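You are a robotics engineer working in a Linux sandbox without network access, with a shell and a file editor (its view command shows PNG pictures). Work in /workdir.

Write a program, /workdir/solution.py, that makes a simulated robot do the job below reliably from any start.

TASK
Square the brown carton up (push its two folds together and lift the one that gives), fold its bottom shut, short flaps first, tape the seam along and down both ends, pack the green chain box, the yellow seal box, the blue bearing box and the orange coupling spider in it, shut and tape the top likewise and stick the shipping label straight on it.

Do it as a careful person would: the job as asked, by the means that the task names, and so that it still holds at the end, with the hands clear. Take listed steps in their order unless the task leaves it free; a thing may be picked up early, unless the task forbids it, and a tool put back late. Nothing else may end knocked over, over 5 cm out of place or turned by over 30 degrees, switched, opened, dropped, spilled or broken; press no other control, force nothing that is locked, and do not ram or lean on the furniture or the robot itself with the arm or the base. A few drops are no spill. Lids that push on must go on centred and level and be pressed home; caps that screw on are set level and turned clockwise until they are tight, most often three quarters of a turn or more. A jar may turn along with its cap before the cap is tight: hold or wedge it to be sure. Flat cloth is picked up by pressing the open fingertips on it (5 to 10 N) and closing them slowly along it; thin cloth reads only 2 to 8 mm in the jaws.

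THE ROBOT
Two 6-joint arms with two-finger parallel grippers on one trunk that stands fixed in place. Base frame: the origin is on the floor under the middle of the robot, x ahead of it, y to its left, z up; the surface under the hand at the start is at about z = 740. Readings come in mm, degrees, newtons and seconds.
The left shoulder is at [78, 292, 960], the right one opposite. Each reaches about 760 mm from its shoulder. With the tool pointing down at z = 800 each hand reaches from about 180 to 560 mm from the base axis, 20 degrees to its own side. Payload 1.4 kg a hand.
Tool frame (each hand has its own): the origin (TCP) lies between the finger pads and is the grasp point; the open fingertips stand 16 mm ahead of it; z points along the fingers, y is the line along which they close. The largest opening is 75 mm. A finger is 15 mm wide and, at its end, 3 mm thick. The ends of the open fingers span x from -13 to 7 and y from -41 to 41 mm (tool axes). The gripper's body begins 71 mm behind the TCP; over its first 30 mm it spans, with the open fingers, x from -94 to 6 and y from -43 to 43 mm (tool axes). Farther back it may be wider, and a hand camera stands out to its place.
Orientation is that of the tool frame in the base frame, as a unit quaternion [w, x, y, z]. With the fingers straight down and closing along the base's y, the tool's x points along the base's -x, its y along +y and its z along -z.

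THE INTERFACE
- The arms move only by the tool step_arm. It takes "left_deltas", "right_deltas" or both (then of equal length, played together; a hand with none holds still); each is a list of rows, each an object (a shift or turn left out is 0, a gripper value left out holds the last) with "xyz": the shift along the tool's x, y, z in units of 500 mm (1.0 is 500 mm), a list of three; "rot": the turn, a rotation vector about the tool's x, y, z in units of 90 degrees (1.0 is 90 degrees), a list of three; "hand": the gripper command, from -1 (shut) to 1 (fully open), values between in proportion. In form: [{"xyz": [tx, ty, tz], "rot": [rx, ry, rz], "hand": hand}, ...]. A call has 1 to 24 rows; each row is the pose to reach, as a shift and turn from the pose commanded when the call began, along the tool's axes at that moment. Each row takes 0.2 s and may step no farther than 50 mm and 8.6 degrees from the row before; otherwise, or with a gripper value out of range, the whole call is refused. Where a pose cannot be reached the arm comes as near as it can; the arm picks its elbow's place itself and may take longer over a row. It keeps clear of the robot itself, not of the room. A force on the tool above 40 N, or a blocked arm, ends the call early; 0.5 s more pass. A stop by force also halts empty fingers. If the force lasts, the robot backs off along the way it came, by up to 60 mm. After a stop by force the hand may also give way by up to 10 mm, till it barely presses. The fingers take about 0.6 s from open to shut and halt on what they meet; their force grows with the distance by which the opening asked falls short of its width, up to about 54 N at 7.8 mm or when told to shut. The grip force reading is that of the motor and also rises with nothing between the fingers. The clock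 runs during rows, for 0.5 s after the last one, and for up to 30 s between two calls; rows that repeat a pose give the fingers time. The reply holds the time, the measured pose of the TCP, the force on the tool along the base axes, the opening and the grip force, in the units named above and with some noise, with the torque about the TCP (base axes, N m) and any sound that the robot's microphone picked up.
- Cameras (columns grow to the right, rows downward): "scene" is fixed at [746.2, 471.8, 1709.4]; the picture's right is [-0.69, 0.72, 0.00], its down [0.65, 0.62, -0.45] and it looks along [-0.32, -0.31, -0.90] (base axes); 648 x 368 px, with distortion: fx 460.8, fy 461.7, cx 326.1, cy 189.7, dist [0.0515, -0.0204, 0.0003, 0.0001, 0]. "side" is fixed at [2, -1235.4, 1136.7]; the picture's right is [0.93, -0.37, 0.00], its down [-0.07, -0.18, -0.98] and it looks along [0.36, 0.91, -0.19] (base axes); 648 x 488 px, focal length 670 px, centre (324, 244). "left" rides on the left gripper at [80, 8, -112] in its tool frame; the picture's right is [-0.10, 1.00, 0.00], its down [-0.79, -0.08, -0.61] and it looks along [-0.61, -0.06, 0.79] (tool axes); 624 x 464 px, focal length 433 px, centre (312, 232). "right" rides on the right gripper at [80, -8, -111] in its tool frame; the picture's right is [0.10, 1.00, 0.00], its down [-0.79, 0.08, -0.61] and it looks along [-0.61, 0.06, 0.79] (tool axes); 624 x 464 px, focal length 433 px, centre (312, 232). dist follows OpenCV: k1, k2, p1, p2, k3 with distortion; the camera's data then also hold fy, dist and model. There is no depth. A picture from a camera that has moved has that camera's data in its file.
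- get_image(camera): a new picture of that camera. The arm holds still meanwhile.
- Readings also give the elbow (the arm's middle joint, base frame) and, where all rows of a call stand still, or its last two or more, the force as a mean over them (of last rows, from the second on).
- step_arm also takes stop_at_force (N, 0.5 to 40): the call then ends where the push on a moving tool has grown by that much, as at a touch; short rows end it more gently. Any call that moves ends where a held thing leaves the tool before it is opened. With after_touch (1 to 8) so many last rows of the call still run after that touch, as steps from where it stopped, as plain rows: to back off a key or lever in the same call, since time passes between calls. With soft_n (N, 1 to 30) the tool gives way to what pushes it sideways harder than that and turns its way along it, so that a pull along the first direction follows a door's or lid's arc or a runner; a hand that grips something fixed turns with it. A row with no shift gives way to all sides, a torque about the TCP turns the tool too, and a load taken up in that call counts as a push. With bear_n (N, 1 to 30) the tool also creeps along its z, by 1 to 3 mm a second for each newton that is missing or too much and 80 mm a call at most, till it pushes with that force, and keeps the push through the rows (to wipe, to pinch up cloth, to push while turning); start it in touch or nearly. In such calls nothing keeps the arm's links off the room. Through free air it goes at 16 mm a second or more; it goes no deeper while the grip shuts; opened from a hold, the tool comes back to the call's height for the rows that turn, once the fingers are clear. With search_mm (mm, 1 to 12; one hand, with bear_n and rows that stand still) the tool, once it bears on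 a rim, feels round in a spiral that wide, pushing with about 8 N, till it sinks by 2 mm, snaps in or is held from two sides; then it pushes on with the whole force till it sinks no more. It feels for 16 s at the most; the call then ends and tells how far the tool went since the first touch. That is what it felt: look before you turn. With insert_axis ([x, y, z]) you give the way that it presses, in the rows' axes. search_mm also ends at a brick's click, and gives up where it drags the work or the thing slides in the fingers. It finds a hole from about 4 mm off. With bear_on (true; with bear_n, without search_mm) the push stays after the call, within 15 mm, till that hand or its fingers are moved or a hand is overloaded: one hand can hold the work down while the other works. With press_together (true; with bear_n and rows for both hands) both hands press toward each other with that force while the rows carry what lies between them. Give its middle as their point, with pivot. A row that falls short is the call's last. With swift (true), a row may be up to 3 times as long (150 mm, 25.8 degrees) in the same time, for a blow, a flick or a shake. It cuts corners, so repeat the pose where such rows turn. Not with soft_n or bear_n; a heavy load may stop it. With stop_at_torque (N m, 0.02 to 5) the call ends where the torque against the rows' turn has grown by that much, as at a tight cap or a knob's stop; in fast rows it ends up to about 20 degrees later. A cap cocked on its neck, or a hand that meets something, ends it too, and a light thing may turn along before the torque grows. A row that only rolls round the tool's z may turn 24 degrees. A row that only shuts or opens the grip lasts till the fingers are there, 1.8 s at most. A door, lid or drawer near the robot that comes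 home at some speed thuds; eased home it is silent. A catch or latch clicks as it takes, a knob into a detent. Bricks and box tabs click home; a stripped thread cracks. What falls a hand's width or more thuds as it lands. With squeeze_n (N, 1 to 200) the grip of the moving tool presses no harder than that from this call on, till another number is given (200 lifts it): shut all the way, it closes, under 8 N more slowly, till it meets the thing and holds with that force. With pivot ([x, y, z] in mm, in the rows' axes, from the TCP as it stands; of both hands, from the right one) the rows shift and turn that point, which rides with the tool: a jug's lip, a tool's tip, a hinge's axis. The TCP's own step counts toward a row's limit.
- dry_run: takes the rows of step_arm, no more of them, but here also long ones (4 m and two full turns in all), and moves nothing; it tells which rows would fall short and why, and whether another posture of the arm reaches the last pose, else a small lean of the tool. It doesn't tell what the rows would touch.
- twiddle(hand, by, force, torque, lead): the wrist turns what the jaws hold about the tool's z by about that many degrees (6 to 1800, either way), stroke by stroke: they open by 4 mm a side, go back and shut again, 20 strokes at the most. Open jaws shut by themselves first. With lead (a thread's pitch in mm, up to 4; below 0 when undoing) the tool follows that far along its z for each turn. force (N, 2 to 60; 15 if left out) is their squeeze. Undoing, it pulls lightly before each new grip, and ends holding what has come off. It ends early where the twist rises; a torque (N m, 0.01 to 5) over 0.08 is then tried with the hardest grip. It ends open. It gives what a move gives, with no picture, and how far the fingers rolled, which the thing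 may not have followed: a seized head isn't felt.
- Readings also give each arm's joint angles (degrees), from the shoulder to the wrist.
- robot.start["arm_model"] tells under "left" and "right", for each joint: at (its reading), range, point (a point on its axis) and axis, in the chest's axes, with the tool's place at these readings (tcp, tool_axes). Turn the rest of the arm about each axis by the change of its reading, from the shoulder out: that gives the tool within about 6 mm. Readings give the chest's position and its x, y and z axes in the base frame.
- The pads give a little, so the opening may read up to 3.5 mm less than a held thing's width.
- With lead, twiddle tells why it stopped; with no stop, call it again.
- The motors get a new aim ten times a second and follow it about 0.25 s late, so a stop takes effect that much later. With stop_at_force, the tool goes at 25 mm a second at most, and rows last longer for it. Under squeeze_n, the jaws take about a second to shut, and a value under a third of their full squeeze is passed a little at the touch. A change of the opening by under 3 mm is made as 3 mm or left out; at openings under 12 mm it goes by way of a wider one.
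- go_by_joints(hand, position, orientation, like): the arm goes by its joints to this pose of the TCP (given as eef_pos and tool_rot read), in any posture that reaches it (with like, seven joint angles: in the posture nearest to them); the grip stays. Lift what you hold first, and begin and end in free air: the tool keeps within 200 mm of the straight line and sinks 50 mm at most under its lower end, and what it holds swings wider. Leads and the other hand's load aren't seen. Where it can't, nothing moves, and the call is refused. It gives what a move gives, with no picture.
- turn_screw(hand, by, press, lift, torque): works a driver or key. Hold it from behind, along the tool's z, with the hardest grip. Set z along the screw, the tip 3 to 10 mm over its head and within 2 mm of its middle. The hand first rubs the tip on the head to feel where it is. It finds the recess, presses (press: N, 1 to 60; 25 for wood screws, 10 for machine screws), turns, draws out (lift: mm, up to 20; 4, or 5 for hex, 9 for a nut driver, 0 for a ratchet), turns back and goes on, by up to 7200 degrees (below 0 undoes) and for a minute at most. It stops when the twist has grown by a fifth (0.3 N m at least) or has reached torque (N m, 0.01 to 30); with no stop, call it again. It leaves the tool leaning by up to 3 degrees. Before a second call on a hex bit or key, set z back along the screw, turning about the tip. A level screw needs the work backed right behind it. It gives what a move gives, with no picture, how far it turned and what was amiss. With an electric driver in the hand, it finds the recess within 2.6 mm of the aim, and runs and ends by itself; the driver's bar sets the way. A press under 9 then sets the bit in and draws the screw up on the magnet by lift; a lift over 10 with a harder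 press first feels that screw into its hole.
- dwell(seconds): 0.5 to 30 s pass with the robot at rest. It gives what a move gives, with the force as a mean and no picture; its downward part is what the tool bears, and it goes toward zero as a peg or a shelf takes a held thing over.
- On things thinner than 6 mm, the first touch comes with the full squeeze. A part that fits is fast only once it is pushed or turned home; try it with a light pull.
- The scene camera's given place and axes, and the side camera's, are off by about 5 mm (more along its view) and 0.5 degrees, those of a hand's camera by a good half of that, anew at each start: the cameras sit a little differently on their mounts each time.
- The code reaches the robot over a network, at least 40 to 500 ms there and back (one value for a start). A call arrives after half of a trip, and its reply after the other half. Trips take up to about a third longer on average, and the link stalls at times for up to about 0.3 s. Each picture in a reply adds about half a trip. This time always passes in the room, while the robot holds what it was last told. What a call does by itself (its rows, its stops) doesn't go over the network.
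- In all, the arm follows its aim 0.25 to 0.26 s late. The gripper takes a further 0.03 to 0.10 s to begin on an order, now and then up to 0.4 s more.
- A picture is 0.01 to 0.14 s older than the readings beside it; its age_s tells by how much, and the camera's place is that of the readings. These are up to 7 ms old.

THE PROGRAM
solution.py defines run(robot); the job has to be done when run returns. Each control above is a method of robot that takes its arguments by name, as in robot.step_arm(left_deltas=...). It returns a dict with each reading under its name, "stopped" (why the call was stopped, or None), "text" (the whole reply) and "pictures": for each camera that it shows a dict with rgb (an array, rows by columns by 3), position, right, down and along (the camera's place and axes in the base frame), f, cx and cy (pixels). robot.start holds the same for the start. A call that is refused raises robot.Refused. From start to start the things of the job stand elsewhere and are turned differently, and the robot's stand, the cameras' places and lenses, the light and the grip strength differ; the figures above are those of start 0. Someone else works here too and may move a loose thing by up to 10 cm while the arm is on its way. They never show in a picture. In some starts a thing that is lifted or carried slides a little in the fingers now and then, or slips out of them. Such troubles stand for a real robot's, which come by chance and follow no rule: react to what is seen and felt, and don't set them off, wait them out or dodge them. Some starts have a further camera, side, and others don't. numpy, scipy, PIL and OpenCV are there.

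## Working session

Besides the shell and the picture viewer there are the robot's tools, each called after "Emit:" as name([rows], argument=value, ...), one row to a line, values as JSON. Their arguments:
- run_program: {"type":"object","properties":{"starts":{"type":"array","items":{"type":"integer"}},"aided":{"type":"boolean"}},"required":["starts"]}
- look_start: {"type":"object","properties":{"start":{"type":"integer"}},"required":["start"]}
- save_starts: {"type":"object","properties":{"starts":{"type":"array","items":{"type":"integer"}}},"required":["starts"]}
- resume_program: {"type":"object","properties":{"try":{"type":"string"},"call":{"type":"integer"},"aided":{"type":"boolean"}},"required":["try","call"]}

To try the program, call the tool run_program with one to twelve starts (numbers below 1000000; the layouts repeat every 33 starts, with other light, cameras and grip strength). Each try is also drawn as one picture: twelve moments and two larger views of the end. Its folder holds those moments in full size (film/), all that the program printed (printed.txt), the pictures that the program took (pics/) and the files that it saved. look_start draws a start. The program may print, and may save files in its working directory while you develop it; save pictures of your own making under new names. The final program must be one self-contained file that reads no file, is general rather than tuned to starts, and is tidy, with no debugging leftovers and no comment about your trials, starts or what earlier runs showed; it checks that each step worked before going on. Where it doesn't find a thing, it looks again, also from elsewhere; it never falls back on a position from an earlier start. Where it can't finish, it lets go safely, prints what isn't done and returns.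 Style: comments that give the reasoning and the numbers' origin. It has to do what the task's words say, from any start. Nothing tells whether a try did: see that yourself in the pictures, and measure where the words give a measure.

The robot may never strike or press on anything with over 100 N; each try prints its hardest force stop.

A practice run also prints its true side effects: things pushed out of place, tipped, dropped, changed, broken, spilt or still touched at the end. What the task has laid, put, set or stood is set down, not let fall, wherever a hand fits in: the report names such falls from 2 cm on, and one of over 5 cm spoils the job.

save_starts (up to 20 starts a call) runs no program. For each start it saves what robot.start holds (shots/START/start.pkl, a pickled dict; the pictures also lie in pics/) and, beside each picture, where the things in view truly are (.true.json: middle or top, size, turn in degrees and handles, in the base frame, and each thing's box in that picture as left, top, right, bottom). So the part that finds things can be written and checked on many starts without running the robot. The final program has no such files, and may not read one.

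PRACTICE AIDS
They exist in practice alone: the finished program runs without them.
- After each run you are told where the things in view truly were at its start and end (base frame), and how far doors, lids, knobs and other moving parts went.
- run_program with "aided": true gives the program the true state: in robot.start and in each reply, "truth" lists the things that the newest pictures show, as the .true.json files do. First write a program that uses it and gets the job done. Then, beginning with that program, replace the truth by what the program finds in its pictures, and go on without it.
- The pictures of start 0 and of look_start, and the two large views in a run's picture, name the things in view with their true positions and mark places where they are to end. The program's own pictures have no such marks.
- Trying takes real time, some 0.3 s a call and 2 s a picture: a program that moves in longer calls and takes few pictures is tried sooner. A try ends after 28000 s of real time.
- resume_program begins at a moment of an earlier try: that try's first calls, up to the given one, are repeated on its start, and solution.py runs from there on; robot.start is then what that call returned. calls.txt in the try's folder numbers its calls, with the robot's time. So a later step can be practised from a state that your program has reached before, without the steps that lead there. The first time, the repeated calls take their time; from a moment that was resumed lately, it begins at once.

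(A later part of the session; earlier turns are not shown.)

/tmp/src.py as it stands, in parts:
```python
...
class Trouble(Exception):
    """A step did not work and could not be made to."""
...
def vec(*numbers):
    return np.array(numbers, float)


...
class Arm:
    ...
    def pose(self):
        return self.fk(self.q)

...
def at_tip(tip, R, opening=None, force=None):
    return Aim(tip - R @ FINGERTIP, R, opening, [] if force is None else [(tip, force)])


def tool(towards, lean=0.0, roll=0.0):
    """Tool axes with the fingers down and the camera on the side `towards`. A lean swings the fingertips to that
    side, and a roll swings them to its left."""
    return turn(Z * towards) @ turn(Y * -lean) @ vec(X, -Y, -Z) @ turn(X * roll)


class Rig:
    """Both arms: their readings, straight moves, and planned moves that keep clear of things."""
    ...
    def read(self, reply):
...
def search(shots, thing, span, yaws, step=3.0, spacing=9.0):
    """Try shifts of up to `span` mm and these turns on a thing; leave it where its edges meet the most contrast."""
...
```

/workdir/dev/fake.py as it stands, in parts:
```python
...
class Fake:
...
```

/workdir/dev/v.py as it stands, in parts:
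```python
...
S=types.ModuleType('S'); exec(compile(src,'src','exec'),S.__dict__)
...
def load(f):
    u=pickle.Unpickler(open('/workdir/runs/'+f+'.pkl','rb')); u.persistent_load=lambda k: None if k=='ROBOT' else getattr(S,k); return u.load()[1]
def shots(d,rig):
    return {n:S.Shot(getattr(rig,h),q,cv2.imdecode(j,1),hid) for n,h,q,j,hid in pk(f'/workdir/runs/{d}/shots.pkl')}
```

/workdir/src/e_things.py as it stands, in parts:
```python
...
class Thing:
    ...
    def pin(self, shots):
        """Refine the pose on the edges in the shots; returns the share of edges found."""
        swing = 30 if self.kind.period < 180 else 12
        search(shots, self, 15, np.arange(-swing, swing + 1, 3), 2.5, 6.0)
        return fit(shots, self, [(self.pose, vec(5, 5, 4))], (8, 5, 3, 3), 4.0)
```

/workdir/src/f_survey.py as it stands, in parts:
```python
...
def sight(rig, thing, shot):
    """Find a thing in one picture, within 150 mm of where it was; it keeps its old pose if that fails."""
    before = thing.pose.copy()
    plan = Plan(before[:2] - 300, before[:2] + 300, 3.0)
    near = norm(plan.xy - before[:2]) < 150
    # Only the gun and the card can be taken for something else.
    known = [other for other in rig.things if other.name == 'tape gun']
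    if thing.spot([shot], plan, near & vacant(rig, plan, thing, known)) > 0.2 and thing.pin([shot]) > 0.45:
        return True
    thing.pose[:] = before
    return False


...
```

```bash
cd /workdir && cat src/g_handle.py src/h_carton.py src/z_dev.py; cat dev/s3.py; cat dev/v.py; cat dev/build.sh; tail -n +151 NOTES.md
```

```text
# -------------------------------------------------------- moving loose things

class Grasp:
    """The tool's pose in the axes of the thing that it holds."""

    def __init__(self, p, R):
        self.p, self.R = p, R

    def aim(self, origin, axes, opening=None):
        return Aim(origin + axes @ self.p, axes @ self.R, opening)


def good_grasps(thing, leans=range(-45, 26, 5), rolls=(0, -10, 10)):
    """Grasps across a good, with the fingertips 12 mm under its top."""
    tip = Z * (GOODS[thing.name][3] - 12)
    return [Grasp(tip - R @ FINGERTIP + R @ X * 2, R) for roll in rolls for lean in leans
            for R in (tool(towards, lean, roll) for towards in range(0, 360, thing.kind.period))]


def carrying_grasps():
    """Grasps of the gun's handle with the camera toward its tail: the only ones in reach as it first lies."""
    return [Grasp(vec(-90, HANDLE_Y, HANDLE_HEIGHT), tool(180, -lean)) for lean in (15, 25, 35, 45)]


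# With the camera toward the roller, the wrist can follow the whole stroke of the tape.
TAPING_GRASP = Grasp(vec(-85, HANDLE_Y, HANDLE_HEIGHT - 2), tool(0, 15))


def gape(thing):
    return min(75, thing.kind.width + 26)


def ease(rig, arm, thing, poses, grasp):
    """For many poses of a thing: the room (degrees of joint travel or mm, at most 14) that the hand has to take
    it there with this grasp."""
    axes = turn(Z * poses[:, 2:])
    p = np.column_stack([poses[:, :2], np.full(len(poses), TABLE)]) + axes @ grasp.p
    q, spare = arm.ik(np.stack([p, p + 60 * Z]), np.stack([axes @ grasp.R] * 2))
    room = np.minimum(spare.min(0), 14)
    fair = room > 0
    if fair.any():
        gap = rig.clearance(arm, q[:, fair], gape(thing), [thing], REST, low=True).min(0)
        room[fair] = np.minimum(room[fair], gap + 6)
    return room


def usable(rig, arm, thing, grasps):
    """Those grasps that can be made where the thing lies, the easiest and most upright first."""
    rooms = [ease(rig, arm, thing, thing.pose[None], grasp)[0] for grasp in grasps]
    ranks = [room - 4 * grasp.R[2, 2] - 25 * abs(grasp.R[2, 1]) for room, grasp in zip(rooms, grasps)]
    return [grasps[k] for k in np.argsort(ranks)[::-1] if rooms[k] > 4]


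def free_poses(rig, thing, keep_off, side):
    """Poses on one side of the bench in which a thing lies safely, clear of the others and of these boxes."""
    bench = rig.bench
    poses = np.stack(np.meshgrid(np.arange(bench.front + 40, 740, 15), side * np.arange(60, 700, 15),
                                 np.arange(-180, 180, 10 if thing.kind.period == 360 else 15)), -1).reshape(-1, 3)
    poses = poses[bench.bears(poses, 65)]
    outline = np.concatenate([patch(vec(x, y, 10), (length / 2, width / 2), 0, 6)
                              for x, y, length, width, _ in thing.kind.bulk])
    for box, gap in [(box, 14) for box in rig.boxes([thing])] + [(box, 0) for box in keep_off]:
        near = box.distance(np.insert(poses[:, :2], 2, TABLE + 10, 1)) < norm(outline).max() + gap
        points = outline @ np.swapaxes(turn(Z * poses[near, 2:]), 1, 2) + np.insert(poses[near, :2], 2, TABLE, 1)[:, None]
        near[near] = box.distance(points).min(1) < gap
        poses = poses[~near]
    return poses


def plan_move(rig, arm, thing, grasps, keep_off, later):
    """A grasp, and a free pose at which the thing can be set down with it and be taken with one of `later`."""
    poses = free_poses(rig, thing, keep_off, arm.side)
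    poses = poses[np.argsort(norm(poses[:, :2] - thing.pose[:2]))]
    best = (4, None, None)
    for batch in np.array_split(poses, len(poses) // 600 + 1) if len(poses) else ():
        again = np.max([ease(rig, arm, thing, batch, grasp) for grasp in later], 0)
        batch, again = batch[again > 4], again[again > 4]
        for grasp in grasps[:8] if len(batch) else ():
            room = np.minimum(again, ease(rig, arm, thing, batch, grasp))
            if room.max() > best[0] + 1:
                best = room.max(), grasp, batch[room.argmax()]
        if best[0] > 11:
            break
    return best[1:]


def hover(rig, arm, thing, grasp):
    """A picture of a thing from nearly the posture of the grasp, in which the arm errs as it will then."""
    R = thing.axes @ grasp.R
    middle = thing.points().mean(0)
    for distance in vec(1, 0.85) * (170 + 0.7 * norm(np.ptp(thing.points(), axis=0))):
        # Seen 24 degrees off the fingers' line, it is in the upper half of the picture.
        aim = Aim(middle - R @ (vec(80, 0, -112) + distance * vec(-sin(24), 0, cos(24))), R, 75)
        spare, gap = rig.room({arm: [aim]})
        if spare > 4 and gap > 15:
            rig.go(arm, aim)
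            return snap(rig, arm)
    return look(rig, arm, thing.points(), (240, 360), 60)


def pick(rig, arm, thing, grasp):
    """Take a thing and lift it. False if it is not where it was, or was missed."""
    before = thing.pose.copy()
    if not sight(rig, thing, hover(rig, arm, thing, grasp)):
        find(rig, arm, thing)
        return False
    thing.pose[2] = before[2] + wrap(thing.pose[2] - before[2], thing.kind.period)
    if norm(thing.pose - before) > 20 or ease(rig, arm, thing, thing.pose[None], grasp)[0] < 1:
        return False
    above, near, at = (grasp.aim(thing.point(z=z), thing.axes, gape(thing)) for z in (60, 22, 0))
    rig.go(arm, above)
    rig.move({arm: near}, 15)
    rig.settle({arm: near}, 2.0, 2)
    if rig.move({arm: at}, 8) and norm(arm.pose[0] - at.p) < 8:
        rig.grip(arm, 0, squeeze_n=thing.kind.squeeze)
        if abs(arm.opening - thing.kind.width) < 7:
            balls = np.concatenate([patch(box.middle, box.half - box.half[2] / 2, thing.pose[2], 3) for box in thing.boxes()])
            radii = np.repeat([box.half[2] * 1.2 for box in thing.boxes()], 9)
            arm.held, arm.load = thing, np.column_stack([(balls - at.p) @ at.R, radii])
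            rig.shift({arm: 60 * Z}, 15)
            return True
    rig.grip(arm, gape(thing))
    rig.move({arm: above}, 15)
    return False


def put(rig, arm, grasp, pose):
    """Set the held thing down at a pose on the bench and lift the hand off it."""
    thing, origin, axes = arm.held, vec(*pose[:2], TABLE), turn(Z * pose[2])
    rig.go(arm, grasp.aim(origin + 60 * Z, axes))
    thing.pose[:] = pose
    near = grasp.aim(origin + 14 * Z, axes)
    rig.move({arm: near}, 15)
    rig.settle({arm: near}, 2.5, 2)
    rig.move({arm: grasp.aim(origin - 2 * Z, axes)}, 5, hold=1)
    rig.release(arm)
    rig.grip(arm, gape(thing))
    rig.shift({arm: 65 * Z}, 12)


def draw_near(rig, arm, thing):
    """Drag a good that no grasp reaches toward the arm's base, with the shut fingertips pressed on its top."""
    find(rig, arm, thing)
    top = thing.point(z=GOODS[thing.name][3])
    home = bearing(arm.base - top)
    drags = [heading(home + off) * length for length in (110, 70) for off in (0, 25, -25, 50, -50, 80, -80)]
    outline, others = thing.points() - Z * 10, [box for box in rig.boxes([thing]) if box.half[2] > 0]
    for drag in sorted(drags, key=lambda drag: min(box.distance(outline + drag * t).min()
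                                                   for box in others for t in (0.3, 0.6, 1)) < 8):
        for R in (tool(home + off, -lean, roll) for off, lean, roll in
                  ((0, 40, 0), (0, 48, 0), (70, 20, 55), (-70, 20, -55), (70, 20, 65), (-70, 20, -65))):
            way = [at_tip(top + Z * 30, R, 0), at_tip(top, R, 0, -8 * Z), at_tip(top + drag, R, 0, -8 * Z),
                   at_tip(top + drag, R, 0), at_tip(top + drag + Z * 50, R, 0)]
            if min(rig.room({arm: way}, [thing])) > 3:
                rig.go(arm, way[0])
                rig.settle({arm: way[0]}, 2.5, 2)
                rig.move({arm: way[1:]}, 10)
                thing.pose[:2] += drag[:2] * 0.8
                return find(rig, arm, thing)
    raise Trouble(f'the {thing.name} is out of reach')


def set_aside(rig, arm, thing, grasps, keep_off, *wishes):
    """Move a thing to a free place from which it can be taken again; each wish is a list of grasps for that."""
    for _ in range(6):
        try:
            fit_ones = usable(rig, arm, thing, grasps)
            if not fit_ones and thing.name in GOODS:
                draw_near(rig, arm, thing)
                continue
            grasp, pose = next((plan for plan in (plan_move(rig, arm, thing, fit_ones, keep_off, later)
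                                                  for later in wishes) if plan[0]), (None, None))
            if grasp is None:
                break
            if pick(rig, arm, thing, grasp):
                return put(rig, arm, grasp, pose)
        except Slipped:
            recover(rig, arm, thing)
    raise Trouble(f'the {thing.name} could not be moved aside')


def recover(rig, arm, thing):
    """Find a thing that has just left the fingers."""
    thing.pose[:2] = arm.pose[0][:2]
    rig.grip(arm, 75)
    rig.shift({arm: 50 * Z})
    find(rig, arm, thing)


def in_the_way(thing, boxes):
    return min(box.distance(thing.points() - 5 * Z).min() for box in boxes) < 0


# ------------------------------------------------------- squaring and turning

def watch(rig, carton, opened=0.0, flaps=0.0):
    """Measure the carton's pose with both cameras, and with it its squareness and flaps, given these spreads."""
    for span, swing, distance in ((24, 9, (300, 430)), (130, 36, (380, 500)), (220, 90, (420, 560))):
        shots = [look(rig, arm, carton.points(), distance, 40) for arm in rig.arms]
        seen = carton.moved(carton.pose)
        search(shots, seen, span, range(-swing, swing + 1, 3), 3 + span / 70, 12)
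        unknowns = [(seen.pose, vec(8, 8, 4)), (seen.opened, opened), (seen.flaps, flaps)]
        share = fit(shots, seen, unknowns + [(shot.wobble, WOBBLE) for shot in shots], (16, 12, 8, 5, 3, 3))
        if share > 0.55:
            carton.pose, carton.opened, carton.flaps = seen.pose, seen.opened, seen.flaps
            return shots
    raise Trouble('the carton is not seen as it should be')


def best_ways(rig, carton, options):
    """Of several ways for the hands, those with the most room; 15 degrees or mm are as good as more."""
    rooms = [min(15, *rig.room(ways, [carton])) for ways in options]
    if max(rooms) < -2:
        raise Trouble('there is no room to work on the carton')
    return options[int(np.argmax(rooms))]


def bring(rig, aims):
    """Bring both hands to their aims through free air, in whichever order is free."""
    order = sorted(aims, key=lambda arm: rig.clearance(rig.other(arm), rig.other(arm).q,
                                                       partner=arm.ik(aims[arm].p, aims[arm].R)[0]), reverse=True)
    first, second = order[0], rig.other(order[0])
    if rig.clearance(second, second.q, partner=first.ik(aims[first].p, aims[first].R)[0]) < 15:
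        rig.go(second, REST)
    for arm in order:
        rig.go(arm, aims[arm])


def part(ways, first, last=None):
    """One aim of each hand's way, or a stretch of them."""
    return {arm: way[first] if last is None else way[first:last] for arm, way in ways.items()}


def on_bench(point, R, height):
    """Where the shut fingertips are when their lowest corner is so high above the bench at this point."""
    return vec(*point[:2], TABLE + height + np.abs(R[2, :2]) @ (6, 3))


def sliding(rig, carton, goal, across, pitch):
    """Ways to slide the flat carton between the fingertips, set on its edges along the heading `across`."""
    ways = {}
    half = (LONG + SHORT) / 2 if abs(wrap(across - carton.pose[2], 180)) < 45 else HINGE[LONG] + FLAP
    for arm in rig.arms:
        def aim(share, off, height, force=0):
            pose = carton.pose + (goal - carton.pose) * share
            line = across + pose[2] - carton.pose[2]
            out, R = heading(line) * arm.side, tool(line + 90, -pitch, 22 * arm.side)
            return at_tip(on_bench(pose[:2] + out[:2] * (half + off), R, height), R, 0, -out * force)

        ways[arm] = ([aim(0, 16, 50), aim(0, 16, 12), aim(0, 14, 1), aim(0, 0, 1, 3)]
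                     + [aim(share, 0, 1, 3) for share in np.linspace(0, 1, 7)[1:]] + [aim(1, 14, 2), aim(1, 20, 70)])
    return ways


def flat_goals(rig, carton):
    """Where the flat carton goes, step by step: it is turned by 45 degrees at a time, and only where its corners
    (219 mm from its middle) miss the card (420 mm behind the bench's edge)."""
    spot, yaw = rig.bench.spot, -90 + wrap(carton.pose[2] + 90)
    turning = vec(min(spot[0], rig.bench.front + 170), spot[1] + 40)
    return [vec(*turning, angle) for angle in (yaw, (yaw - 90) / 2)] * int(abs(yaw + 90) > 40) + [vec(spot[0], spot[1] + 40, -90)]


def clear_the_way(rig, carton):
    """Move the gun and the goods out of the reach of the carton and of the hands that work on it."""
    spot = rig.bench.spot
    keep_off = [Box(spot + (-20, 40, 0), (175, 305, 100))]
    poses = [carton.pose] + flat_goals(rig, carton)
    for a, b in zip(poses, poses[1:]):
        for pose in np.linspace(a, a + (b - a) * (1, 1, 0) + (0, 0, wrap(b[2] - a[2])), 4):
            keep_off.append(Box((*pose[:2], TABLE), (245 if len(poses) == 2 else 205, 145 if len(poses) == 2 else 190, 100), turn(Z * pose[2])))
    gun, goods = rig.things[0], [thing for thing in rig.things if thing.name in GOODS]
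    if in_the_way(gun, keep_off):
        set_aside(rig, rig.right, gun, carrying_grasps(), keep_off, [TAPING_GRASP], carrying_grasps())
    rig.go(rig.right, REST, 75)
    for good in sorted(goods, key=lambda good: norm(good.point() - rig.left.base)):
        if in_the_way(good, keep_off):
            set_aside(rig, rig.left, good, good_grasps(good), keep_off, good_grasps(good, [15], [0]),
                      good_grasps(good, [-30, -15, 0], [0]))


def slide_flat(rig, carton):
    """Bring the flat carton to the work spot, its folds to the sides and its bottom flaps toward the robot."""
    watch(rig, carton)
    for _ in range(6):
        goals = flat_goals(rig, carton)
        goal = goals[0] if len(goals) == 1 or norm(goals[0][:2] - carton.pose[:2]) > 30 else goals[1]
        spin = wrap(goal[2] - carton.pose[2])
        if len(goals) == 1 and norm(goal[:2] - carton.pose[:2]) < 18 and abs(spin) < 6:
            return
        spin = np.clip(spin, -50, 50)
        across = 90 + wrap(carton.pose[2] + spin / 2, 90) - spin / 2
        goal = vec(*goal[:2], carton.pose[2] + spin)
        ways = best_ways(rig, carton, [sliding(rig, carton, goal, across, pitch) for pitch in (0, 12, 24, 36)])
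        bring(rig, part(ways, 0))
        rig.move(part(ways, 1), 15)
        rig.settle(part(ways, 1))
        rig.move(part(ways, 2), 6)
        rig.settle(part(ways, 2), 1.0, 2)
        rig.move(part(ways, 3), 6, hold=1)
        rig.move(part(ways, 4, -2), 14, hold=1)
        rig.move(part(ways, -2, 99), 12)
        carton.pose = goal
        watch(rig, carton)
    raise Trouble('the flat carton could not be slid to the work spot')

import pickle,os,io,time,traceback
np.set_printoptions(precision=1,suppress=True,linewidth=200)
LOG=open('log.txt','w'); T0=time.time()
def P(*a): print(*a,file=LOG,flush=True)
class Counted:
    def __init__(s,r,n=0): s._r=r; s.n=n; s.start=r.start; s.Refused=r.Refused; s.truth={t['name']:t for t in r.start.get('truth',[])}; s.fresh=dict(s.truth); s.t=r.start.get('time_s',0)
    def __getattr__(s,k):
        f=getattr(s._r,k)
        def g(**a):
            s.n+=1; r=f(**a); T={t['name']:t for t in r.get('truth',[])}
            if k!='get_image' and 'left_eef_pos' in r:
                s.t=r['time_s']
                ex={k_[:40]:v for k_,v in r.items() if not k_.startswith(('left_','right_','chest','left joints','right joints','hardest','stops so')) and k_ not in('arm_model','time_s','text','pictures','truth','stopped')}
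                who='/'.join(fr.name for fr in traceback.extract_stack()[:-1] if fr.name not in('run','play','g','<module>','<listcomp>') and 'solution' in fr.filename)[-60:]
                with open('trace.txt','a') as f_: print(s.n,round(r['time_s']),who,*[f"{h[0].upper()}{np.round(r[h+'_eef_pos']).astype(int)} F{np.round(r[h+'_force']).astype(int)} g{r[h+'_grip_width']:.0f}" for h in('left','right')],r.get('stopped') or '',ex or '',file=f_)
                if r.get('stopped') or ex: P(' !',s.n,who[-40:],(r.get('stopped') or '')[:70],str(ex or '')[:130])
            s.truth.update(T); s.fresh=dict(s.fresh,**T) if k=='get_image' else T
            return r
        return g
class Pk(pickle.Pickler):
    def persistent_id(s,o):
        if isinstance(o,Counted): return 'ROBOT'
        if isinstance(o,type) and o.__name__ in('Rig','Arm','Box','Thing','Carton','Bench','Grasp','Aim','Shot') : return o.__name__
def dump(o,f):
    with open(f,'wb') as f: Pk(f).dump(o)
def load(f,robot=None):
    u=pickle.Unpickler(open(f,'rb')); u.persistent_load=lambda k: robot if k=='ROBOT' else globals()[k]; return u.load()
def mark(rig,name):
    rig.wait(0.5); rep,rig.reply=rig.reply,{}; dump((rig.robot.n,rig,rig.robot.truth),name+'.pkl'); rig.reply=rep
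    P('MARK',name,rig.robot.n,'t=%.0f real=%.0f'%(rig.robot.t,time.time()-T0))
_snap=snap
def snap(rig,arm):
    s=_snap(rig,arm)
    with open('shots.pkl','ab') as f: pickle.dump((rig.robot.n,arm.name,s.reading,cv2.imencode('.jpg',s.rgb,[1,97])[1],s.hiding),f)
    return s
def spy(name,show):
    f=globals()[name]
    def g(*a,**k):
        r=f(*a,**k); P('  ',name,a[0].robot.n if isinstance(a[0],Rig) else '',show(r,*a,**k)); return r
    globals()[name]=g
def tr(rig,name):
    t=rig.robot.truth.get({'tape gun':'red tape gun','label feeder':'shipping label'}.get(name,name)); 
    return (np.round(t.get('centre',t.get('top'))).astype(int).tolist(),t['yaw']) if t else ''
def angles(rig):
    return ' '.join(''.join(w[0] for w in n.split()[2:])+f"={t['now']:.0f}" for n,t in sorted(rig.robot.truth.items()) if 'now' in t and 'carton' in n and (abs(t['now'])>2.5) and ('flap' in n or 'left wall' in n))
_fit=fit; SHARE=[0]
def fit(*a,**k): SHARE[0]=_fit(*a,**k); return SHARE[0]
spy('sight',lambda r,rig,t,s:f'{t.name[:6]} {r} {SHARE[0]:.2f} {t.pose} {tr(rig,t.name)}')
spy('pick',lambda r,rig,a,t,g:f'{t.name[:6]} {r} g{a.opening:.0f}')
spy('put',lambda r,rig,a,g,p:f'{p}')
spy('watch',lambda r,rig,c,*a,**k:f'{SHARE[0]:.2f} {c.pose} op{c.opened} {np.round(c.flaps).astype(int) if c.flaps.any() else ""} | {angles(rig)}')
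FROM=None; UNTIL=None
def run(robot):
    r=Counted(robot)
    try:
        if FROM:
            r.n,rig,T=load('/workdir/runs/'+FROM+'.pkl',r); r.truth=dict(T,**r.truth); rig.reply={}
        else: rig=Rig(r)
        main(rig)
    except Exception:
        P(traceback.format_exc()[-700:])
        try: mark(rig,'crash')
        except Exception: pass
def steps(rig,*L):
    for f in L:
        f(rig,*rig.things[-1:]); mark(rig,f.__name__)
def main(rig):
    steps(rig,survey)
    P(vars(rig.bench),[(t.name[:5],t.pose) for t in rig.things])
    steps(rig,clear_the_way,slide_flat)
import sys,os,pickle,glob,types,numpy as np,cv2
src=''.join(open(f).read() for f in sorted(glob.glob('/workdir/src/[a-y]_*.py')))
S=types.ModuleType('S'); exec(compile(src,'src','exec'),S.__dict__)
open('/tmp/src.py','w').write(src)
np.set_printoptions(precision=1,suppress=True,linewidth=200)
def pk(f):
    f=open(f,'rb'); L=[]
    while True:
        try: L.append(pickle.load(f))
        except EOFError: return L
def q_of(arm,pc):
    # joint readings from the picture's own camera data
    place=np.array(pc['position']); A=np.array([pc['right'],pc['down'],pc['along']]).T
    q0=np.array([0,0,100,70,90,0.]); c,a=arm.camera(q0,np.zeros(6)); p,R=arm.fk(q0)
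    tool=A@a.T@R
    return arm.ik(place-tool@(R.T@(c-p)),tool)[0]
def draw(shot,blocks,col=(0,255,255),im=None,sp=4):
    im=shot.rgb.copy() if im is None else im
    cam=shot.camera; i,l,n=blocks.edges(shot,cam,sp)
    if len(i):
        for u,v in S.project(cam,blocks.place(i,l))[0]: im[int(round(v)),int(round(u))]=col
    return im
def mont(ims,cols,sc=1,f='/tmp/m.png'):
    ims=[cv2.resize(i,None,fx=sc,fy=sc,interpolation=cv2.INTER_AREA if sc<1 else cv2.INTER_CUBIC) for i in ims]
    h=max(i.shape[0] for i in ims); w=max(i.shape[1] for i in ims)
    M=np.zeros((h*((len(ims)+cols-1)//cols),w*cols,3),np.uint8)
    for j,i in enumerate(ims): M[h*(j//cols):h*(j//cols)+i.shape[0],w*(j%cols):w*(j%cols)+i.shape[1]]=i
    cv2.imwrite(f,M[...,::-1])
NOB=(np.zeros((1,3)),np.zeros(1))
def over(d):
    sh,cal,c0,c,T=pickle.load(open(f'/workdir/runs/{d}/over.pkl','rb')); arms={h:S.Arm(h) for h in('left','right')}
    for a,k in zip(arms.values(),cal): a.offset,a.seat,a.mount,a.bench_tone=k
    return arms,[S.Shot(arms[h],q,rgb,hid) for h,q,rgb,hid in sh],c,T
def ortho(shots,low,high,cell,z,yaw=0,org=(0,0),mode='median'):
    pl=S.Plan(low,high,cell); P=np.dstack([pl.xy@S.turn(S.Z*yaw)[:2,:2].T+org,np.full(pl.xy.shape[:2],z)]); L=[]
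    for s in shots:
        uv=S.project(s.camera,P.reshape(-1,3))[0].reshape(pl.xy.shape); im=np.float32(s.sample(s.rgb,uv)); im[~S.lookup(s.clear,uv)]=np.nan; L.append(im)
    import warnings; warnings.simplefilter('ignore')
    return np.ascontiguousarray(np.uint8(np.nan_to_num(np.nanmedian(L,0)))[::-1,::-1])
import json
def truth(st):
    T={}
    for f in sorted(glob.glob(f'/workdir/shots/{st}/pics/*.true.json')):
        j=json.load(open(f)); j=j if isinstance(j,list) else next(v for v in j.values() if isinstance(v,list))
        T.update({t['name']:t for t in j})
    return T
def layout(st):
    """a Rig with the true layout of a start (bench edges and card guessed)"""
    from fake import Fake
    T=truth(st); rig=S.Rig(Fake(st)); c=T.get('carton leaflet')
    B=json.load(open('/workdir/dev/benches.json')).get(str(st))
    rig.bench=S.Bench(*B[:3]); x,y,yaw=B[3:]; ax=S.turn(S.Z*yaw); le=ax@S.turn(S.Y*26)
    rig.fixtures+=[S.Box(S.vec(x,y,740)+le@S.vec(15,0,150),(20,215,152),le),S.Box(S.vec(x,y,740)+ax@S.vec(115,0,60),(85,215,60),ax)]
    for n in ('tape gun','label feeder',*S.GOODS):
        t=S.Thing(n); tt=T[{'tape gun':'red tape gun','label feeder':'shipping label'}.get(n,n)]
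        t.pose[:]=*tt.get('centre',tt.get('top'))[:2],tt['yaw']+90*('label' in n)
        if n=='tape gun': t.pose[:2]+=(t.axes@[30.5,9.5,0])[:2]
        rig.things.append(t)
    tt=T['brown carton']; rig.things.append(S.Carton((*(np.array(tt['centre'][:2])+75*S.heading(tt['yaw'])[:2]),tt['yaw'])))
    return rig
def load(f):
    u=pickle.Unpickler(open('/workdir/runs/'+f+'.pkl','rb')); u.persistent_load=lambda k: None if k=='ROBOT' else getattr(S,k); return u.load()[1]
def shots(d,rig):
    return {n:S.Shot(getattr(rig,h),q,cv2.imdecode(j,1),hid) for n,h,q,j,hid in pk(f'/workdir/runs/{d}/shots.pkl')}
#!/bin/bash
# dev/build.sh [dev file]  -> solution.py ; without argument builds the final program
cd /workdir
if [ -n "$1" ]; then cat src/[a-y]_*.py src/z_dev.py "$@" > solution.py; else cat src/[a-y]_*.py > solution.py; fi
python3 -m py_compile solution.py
```

```bash
cd /workdir && cat dev/e1.py dev/e4.py dev/e5.py | cut -c1-220; cat dev/d5.py | cut -c1-220; cat dev/fake.py | cut -c1-200
```

```text
def main(robot,b):
    b.truth()
    def tip(p,R,off=0): return p-R@V(0,off,16)
    tl,tr,zl,zr=45,45,2,7
    c=b.T['brown carton']; C=V(*c['centre']); C[2]=740
    ex=rot(Z,c['yaw'])@V(1,0,0); ey=np.cross(Z,ex)
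    W=lambda x,y,z:C+ex*x+ey*y+Z*z
    Rl=frame(ex*S(tl)-Z*Co(tl),x=-ey); Rr=frame(-ex*S(tr)-Z*Co(tr),x=-ey); g=0
    def go(xl,xr,zl,zr,F=0,**k):
        u=unit(W(xr,0,zr)-W(xl,0,zl))
        return b.move(left=b.ff('left',tip(W(xl,0,zl),Rl),Rl,F*u)+(g,),right=b.ff('right',tip(W(xr,0,zr),Rr),Rr,-F*u)+(g,),**k)
    lw=lambda:b.truth(())['brown carton left wall']['now']
    go(-122,272,80,80); go(-122,272,12,12); go(-118,268,zl,zr,step=5); go(-107,257,zl,zr,5,step=4); b.rep('touch',())
    go(-106,256,zl+15,zr+15,7,step=4); b.rep('lifted',('left','right'))
    for F in (10,13,16,19,22,25,27,29,31,33):
        ok=go(-106+F*.2,256-F*.2,zl+15,zr+15,F,hold=2,step=5)
        b.rep(f'F{F}',())
        if not ok or lw()>4: break
    b.truth(('right','left','side'))
    for th,F in ((15,18),(25,12),(40,6),(60,4),(80,3),(90,3),(100,3)):
        Rl=frame(ex*S(tl+th*.15)-Z*Co(tl+th*.15),x=-ey)
        go(-105,105+150*Co(th),zl+3,zr-3+150*S(th),F,step=10,hold=2); b.rep(f'th{th}',('right',))
    b.truth(('scene','left','side'))
    for th in (95,90,85,80,70,60):
        go(-105,105+150*Co(th),zl+3,zr-3+150*S(th),0,step=10,hold=2); b.rep(f'th{th}',())
    b.move(right=(b.cmd['right'][0]+ex*50,None),left=(b.cmd['left'][0]-ex*20,None),step=10,hold=2); b.rep('released',('scene','side'))
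    b.last=robot.dwell(seconds=5); b.rep('5s',())
    b.last=robot.dwell(seconds=25); b.rep('30s',())
def resume(robot,run,t):
    import pickle
    am,hist=pickle.load(open(f'/workdir/runs/{run}/hist.pkl','rb'))
    robot.start.setdefault('arm_model',am)
    b=Bot2(robot); b.cmd=dict(min(hist,key=lambda h:abs(h[1]['time_s']-t))[0]); return b
def run(robot):
    import pickle
    b=resume(robot,'010_start1',26.1)
    try: main(robot,b)
    finally: pickle.dump((robot.start['arm_model'],b.hist),open('hist.pkl','wb'))
def main(robot,b):
    b.P(list(robot.start.keys())); b.rep('resumed')
    def tip(p,R,off=0): return p-R@V(0,off,16)
    C=V(352,144,740); ex=rot(Z,-84)@V(1,0,0); ey=np.cross(Z,ex)
    W=lambda x,y,z:C+ex*x+ey*y+Z*z
    lw=lambda:b.truth(())['brown carton left wall']['now']
    def rgo(th,Fv,Fh=0,up=0,tilt=35,**k):
        R=frame(-ex*S(tilt)-Z*Co(tilt),x=-ey)
        return b.move(right=b.ff('right',tip(W(105+(153+up)*Co(th),0,(153+up)*S(th)),R),R,-Z*Fv-ex*Fh),**k)
    rgo(92,10,2,step=5,hold=2); b.rep('press',('side',))
    b.move(left=(b.cmd['left'][0]-ex*15+Z*5,None),step=8); b.move(left=(b.cmd['left'][0]-ex*70+Z*150+V(50,0,0),None)); b.rep('left off',('side','scene'))
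    b.move(right=(b.cmd['right'][0]+ex*50,None),step=8); C+=ex*50; th=90
    for top in (135,150,165):
        while th<top: th=min(top,th+10); rgo(th,9,1,step=8,tilt=30)
        b.rep(f'at{top}',('side','scene'))
        for th in range(top-10,top-100,-5):
            rgo(th,3,0,step=10,tilt=30); b.rep(f'  back{th}',())
            if th<top-50: 
                rgo(th,0,0,up=12,step=10,hold=2,tilt=30); b.rep('   free',())
                a=lw(); c=b.T['brown carton']; C[:2]=c['centre'][:2]
                if a>th+3: break
                rgo(th,4,0,step=5,tilt=30)
        b.rep('free',('side',))
        th=lw(); rgo(th,0,0,up=10,tilt=30); rgo(th,9,1,step=4,tilt=30)
def turn(b,c,R,phi0,phi1,h0,h1,z1,F=8,xt=400):
    ex=R[:,0] if R[1,0]<0 else -R[:,0]; ex=unit(ex*[1,1,0]); ey=np.cross(Z,ex)   # ex to the right
    def go(c,ex,phi,d,F,**k):
        ey=np.cross(Z,ex); a={}
        for h,sg in(('left',1),('right',-1)):
            Rt=rot(ex,phi)@frame(ex*sg*S(32)-Z*Co(32),x=-ey)
            a[h]=ffp(b,h,c-sg*ex*(108.5+d),Rt,ex*sg*F,0)+(0,)
        return a
    def mv(L,**k): return b.move(**{h:[a[h] for a in L] for h in('left','right')},**k)
    for h in('left','right'): 
        w=go(c+Z*120,ex,phi0*.5,50,0)[h]; goto(b,h,*w)
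    mv([go(c,ex,phi0,25,0)]); rep(b,'near')
    mv([go(c,ex,phi0,3,0),go(c,ex,phi0,0,F)],step=5,hold=2); rep(b,'pressed')
    c1=V(xt,30,c[2]); e1=-Y
    mv([go(c+Z*25,ex,phi0,0,F)],step=10); rep(b,'lifted')
    L=[]
    for t in np.linspace(0,1,13):
        a=90*t; z=740+h0*Co(a)+h1*S(a)+20; cc=c+(c1-c)*min(1,2*t); cc[2]=z
        L.append(go(cc,unit(ex+(e1-ex)*min(1,2*t)),phi0+(phi1-phi0)*t,0,F))
    mv(L[:7]); rep(b,'half'); mv(L[7:],hold=2); rep(b,'turned')
    c1[2]=z1-3; mv([go(c1,e1,phi1,0,F)],step=5,hold=2); rep(b,'down')
    mv([go(c1,e1,phi1,0,0),go(c1,e1,phi1,30,0)],step=6); rep(b,'free')
    mv([go(c1+Z*140,e1,15,60,0)])
def main(robot,b):
    b.move(right=(b.cmd['right'][0]+V(0,-40,40),None))
    c,R=rep(b,'start')
    turn(b,c,R,60,-28,78.5,126,866)
    rep(b,'stood'); mark(b,'stood')
from v import *
from fake import Fake
globals().update({k:v for k,v in S.__dict__.items() if not k.startswith('__')})
rig=Rig(Fake(0)); L,R_=rig.arms
def ways(W,W1,var,y0,y1,ax0,ax1,half,h0,h1,lean,p0,up=0,near=0):
    w={L:[],R_:[]}
    for t in np.linspace(0,1,7):
        a=90*t; ax=ax0+(ax1-ax0)*t; out=heading(ax); c=vec(W+(W1-W)*t,y0+(y1-y0)*t,740+h0*cos(a)+h1*sin(a))
        off=turn(out*a)@(Z*up+heading(ax+90)*near)
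        for arm in rig.arms:
            R=turn(out*(a-p0))@(tool(ax+(0 if arm is L else 180),-lean) if var else tool(ax+90,0,arm.side*lean))
            w[arm].append(at_tip(c+off+out*arm.side*half,R,50 if arm is L and var else 0))
    return w
for W,W1 in ((430,400),(430,430),(470,420),(470,440),(470,470)):
  for nm,args in (('tip1',(115,20,90,90,108.5,78.5,125)),('tip2',(20,20,70,90,78.5,125,108.5)),('tip3',(20,20,90,90,78.5,108.5,54)),('tip3far',(20,20,90,90,78.5,108.5,54))):
    o=f'{W}->{W1} {nm}: '
    for var,leans in ((0,(25,32,40,50,60)),(1,(55,62,70))):
      r=[]
      for lean in leans:
        for p0 in range(30,86,5):
            s=rig.room(ways(W+(40 if 'far' in nm else 0),W1,var,*args,lean,p0,0,20 if '3' in nm else 0)); r.append((min(s),lean,p0,s))
      b=max(r); o+=f' || lean{b[1]} p{b[2]} {b[3][0]:.0f},{b[3][1]:.0f}'
    print(o)
# kinematic stand-in for the robot: rows are followed exactly; pictures are blank
from v import *
class Fake:
    class Refused(Exception): pass
    def __init__(s,st):
        s.start=pickle.load(open(f'/workdir/shots/{st}/start.pkl','rb')); s.r={k:v for k,v in s.start.items() if k.startswith(('left_','right_'))}; s.r['stopped']=None; s.A={h:S.Arm(h) for h in('left'
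    def step_arm(s,**a):
        for h in s.A:
            if h+'_deltas' in a:
                w,x,y,z=s.r[h+'_tool_rot']; R=S.Rotation.from_quat([x,y,z,w]).as_matrix(); p=np.array(s.r[h+'_eef_pos']); lp,lR=p,R
                for row in a[h+'_deltas']:
                    p2=p+R@np.array(row['xyz'])*500; R2=R@S.turn(np.array(row['rot'])*90)
                    assert S.norm(p2-lp)<50 and S.norm(S.rotvec(lR.T@R2))<8.6; lp,lR=p2,R2
                    q,m=s.A[h].ik(p2,R2)
                    if m<0: print('out of reach',h,p2,q)
                    if 'hand' in row: s.r[h+'_grip_width']=(row['hand']+1)*37.5
                x,y,z,w=S.Rotation.from_matrix(R2).as_quat(); s.r[h+'_tool_rot']=[w,x,y,z]; s.r[h+'_eef_pos']=p2; s.r[h+'_joint angles']=np.insert(q,2,0); n=len(a[h+'_deltas'])
        s.r['time_s']+=n*.2+.5
        return dict(s.r)
    def dwell(s,seconds): return dict(s.r)
    def get_image(s,camera): return {'pictures':{camera:s.start['pictures'][camera]}}
if __name__=='__main__':
    os.chdir('/tmp'); sys.path.insert(0,'/workdir'); import solution
    for st in map(int,sys.argv[1:]): f=Fake(st); solution.run(f); print(st,f.r['time_s'])
    print(open('/tmp/log.txt').read()[-1500:])
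```

```bash
cd /workdir && cut -c1-170 runs/036_start17/log.txt | head -50; echo; cut -c1-170 runs/036_start24/log.txt | head -30; nproc; free -g | head -2
```

```text
MARK survey 55 t=103 real=90
{'front': np.float64(315.0), 'right': np.float64(-565.0), 'left': np.float64(670.0), 'spot': array([435.,  20., 740.])} [('tape ', array([ 525., -230.,    0.])), ('label'
   sight 57 tape g True 0.73 [ 525.1 -232.9   -3.2] ([506, -234, 769], -2.0)
   pick 63 tape g True g22
   put 70 [ 640. -420.  -70.]
   sight 73 green  True 0.82 [460.1 391.1  -6.6] ([470, 394, 752], 174.0)
   pick 79 green  True g50
   put 84 [460. 420. -45.]
   sight 86 yellow True 0.63 [587.3 302.4 -14. ] ([598, 308, 755], -13.0)
   pick 93 yellow True g47
   put 100 [535. 480.  90.]
   sight 102 orange False 0.44 [615.  80. -30.] ([653, 94, 749], -169.0)
   sight 104 orange True 0.67 [641.1  82.7 -49.1] ([653, 94, 749], -169.0)
   pick 104 orange False g74
   sight 106 orange True 0.45 [ 626.1   81.6 -109.3] ([653, 94, 749], -169.0)
   pick 113 orange False g74
   sight 115 orange True 0.68 [ 652.1   87.1 -107.9] ([667, 96, 749], -168.0)
   pick 115 orange False g74
   sight 117 orange True 0.70 [647.8  86.7 -49.6] ([667, 96, 749], -168.0)
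   pick 123 orange True g52
   put 128 [ 460.  510. -120.]
MARK clear_the_way 129 t=225 real=205
   watch 134 0.93 [478.2  22.8 -66.4] op[2.]  | 
   watch 153 0.92 [460.5  71.8 -85.6] op[2.]  | 
   watch 166 0.93 [438.3  61.5 -90.6] op[2.]  | 
MARK slide_flat 167 t=293 real=258

MARK survey 56 t=118 real=97
{'front': np.float64(275.0), 'right': np.float64(-560.0), 'left': np.float64(655.0), 'spot': array([430.,  20., 740.])} [('tape ', array([ 520., -160.,    6.])), ('label'
   sight 58 tape g True 0.78 [ 522.3 -160.3    2.4] ([493, -171, 769], 3.0)
   pick 63 tape g True g22
   put 69 [ 390. -330.   50.]
   sight 72 blue b True 0.67 [615.6 275.2 -41.5] ([624, 274, 750], -42.0)
   pick 77 blue b True g55
   put 82 [585. 405.  30.]
MARK clear_the_way 83 t=170 real=147
   watch 87 0.95 [519.2 104.7   0.8] op[2.]  | 
   watch 102 0.90 [429.8  60.5   0.1] op[2.]  | 
   watch 118 0.94 [426.9  65.2 -42.7] op[2.]  | 
Traceback (most recent call last):
  File "solution.py", line 1438, in run
    main(rig)
    ~~~~^^^^^
  File "solution.py", line 1449, in main
    steps(rig,clear_the_way,slide_flat)
    ~~~~~^^^^^^^^^^^^^^^^^^^^^^^^^^^^^^
  File "solution.py", line 1445, in steps
    f(rig,*rig.things[-1:]); mark(rig,f.__name__)
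    ~^^^^^^^^^^^^^^^^^^^^^^
  File "solution.py", line 1367, in slide_flat
    ways = best_ways(rig, carton, [sliding(rig, carton, goal, across, pitch) for pitch in (0, 12, 24, 36)])
  File "solution.py", line 1288, in best_ways
    raise Trouble('there is no room to work on the carton')
<run_path>.Trouble: there is no room to work on the carton

MARK crash 119 t=246 real=211
2
               total        used        free      shared  buff/cache   available
Mem:               3           0           3           0           0           3
```

```bash
cd /workdir && python3 - <<'E'
import re
p='src/h_carton.py'; s=open(p).read()
old=s[s.index('def best_ways'):s.index('def bring')]
new='''def roomiest(rig, carton, options):
    """The hands' ways with the most room, each hand's taken from any of the options, and that room.
    15 degrees or mm are as good as more, and then the earlier option wins."""
    def room(ways):
        return min(15, *rig.room(ways, [carton]))

    own = [sorted(({arm: ways[arm]} for ways in options), key=room, reverse=True)[:3] for arm in options[0]]
    best = max(({**a, **b} for a in own[0] for b in own[-1]) if len(own) > 1 else own[0], key=room)
    return best, room(best)


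def best_ways(rig, carton, options):
    ways, room = roomiest(rig, carton, options)
    if room < -2:
        raise Trouble('there is no room to work on the carton')
    return ways


'''
s=s.replace(old,new); open(p,'w').write(s)
p='src/e_things.py'; s=open(p).read()
s=s.replace("search(shots, self, 15, np.arange(-swing, swing + 1, 3), 2.5, 6.0)","search(shots, self, 27.5, np.arange(-swing, swing + 1, 3), 2.5, 6.0)")
open(p,'w').write(s)
p='src/f_survey.py'; s=open(p).read()
s=s.replace("thing.pin([shot]) > 0.45","thing.pin([shot]) > 0.52")
open(p,'w').write(s)
E
cat > dev/t1.py <<'E'
from v import *
import time
rig=load('036_start17/clear_the_way'); sh=shots('036_start17',rig)
t=[t for t in rig.things if 'orange' in t.name][0]
for n in (102,104,106,115,117):
    t.pose[:]=640,85,0; t0=time.time(); r=S.sight(rig,t,sh[n]); print(n,r,t.pose,round(t.pin([sh[n]]),2),round(time.time()-t0,1))
E
cd dev && python3 t1.py; cat > t2.py <<'E'
from v import *
globals().update({k:v for k,v in S.__dict__.items() if not k.startswith('__')})
from fake import Fake
rig=Rig(Fake(0))
for W in (410,430,450,470):
  for pitch in (0,10,20):
    o=f'{W} {pitch}: '
    for arm,y,z,tilt in ((rig.left,255,743,45),(rig.left,255,743,35),(rig.right,-135,748,45),(rig.right,-110,835,45),(rig.right,-45,870,45),(rig.right,30,895,45),(rig.right,30,895,30),(rig.right,136,850,30),(rig.right,136,850,45)):
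        o+=' %3.0f,%3.0f |'%rig.room({arm:[at_tip(vec(W,y,z),tool(180,-pitch,tilt*arm.side),0)]})
    print(o)
E
python3 t2.py
```

```text
102 True [639.6  84.7 -49. ] 0.59 0.5
104 True [641.2  82.5  11.2] 0.7 0.4
106 True [638.3  83.2 -49.5] 0.67 0.4
115 True [652.2  86.4 -48.8] 0.7 0.4
117 True [648.   86.6 -49.6] 0.71 0.4
410 0:   43, 12 |  47, 20 |  43, 17 |  44,104 |  46,128 |  49,125 |  37,119 |  24, 88 |  54,103 |
410 10:   42, 16 |  52, 23 |  44, 21 |  45,108 |  49,136 |  54,133 |  50,130 |  51,104 |  60,112 |
410 20:   40, 18 |  50, 25 |  45, 23 |  47,110 |  52,141 |  59,138 |  63,137 |  64,114 |  66,118 |
430 0:   40, 12 |  44, 20 |  43, 17 |  44,104 |  45,124 |  48,120 |  33,113 |   9, 76 |  50, 97 |
430 10:   42, 16 |  52, 23 |  44, 21 |  45,108 |  49,132 |  53,128 |  47,125 |  37, 97 |  59,107 |
430 20:   40, 18 |  50, 25 |  45, 23 |  47,110 |  52,138 |  58,135 |  61,133 |  62,109 |  65,114 |
450 0:   36, 12 |  41, 20 |  43, 17 |  44,104 |  45,119 |  47,115 |  28,105 |  -7, 57 |  34, 89 |
450 10:   42, 16 |  52, 23 |  44, 21 |  45,108 |  48,127 |  52,124 |  44,119 |  22, 88 |  58,101 |
450 20:   40, 18 |  50, 25 |  45, 23 |  47,110 |  51,134 |  57,131 |  58,129 |  52,103 |  64,109 |
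470 0:   32, 12 |  37, 20 |  43, 17 |  42,104 |  43,113 |  43,108 |  14, 95 | -23,-23 |  16, 79 |
470 10:   42, 16 |  52, 23 |  44, 21 |  45,108 |  48,123 |  52,118 |  40,113 |   7, 74 |  42, 94 |
470 20:   40, 18 |  51, 25 |  45, 23 |  46,110 |  51,130 |  56,126 |  55,124 |  37, 96 |  63,104 |
```

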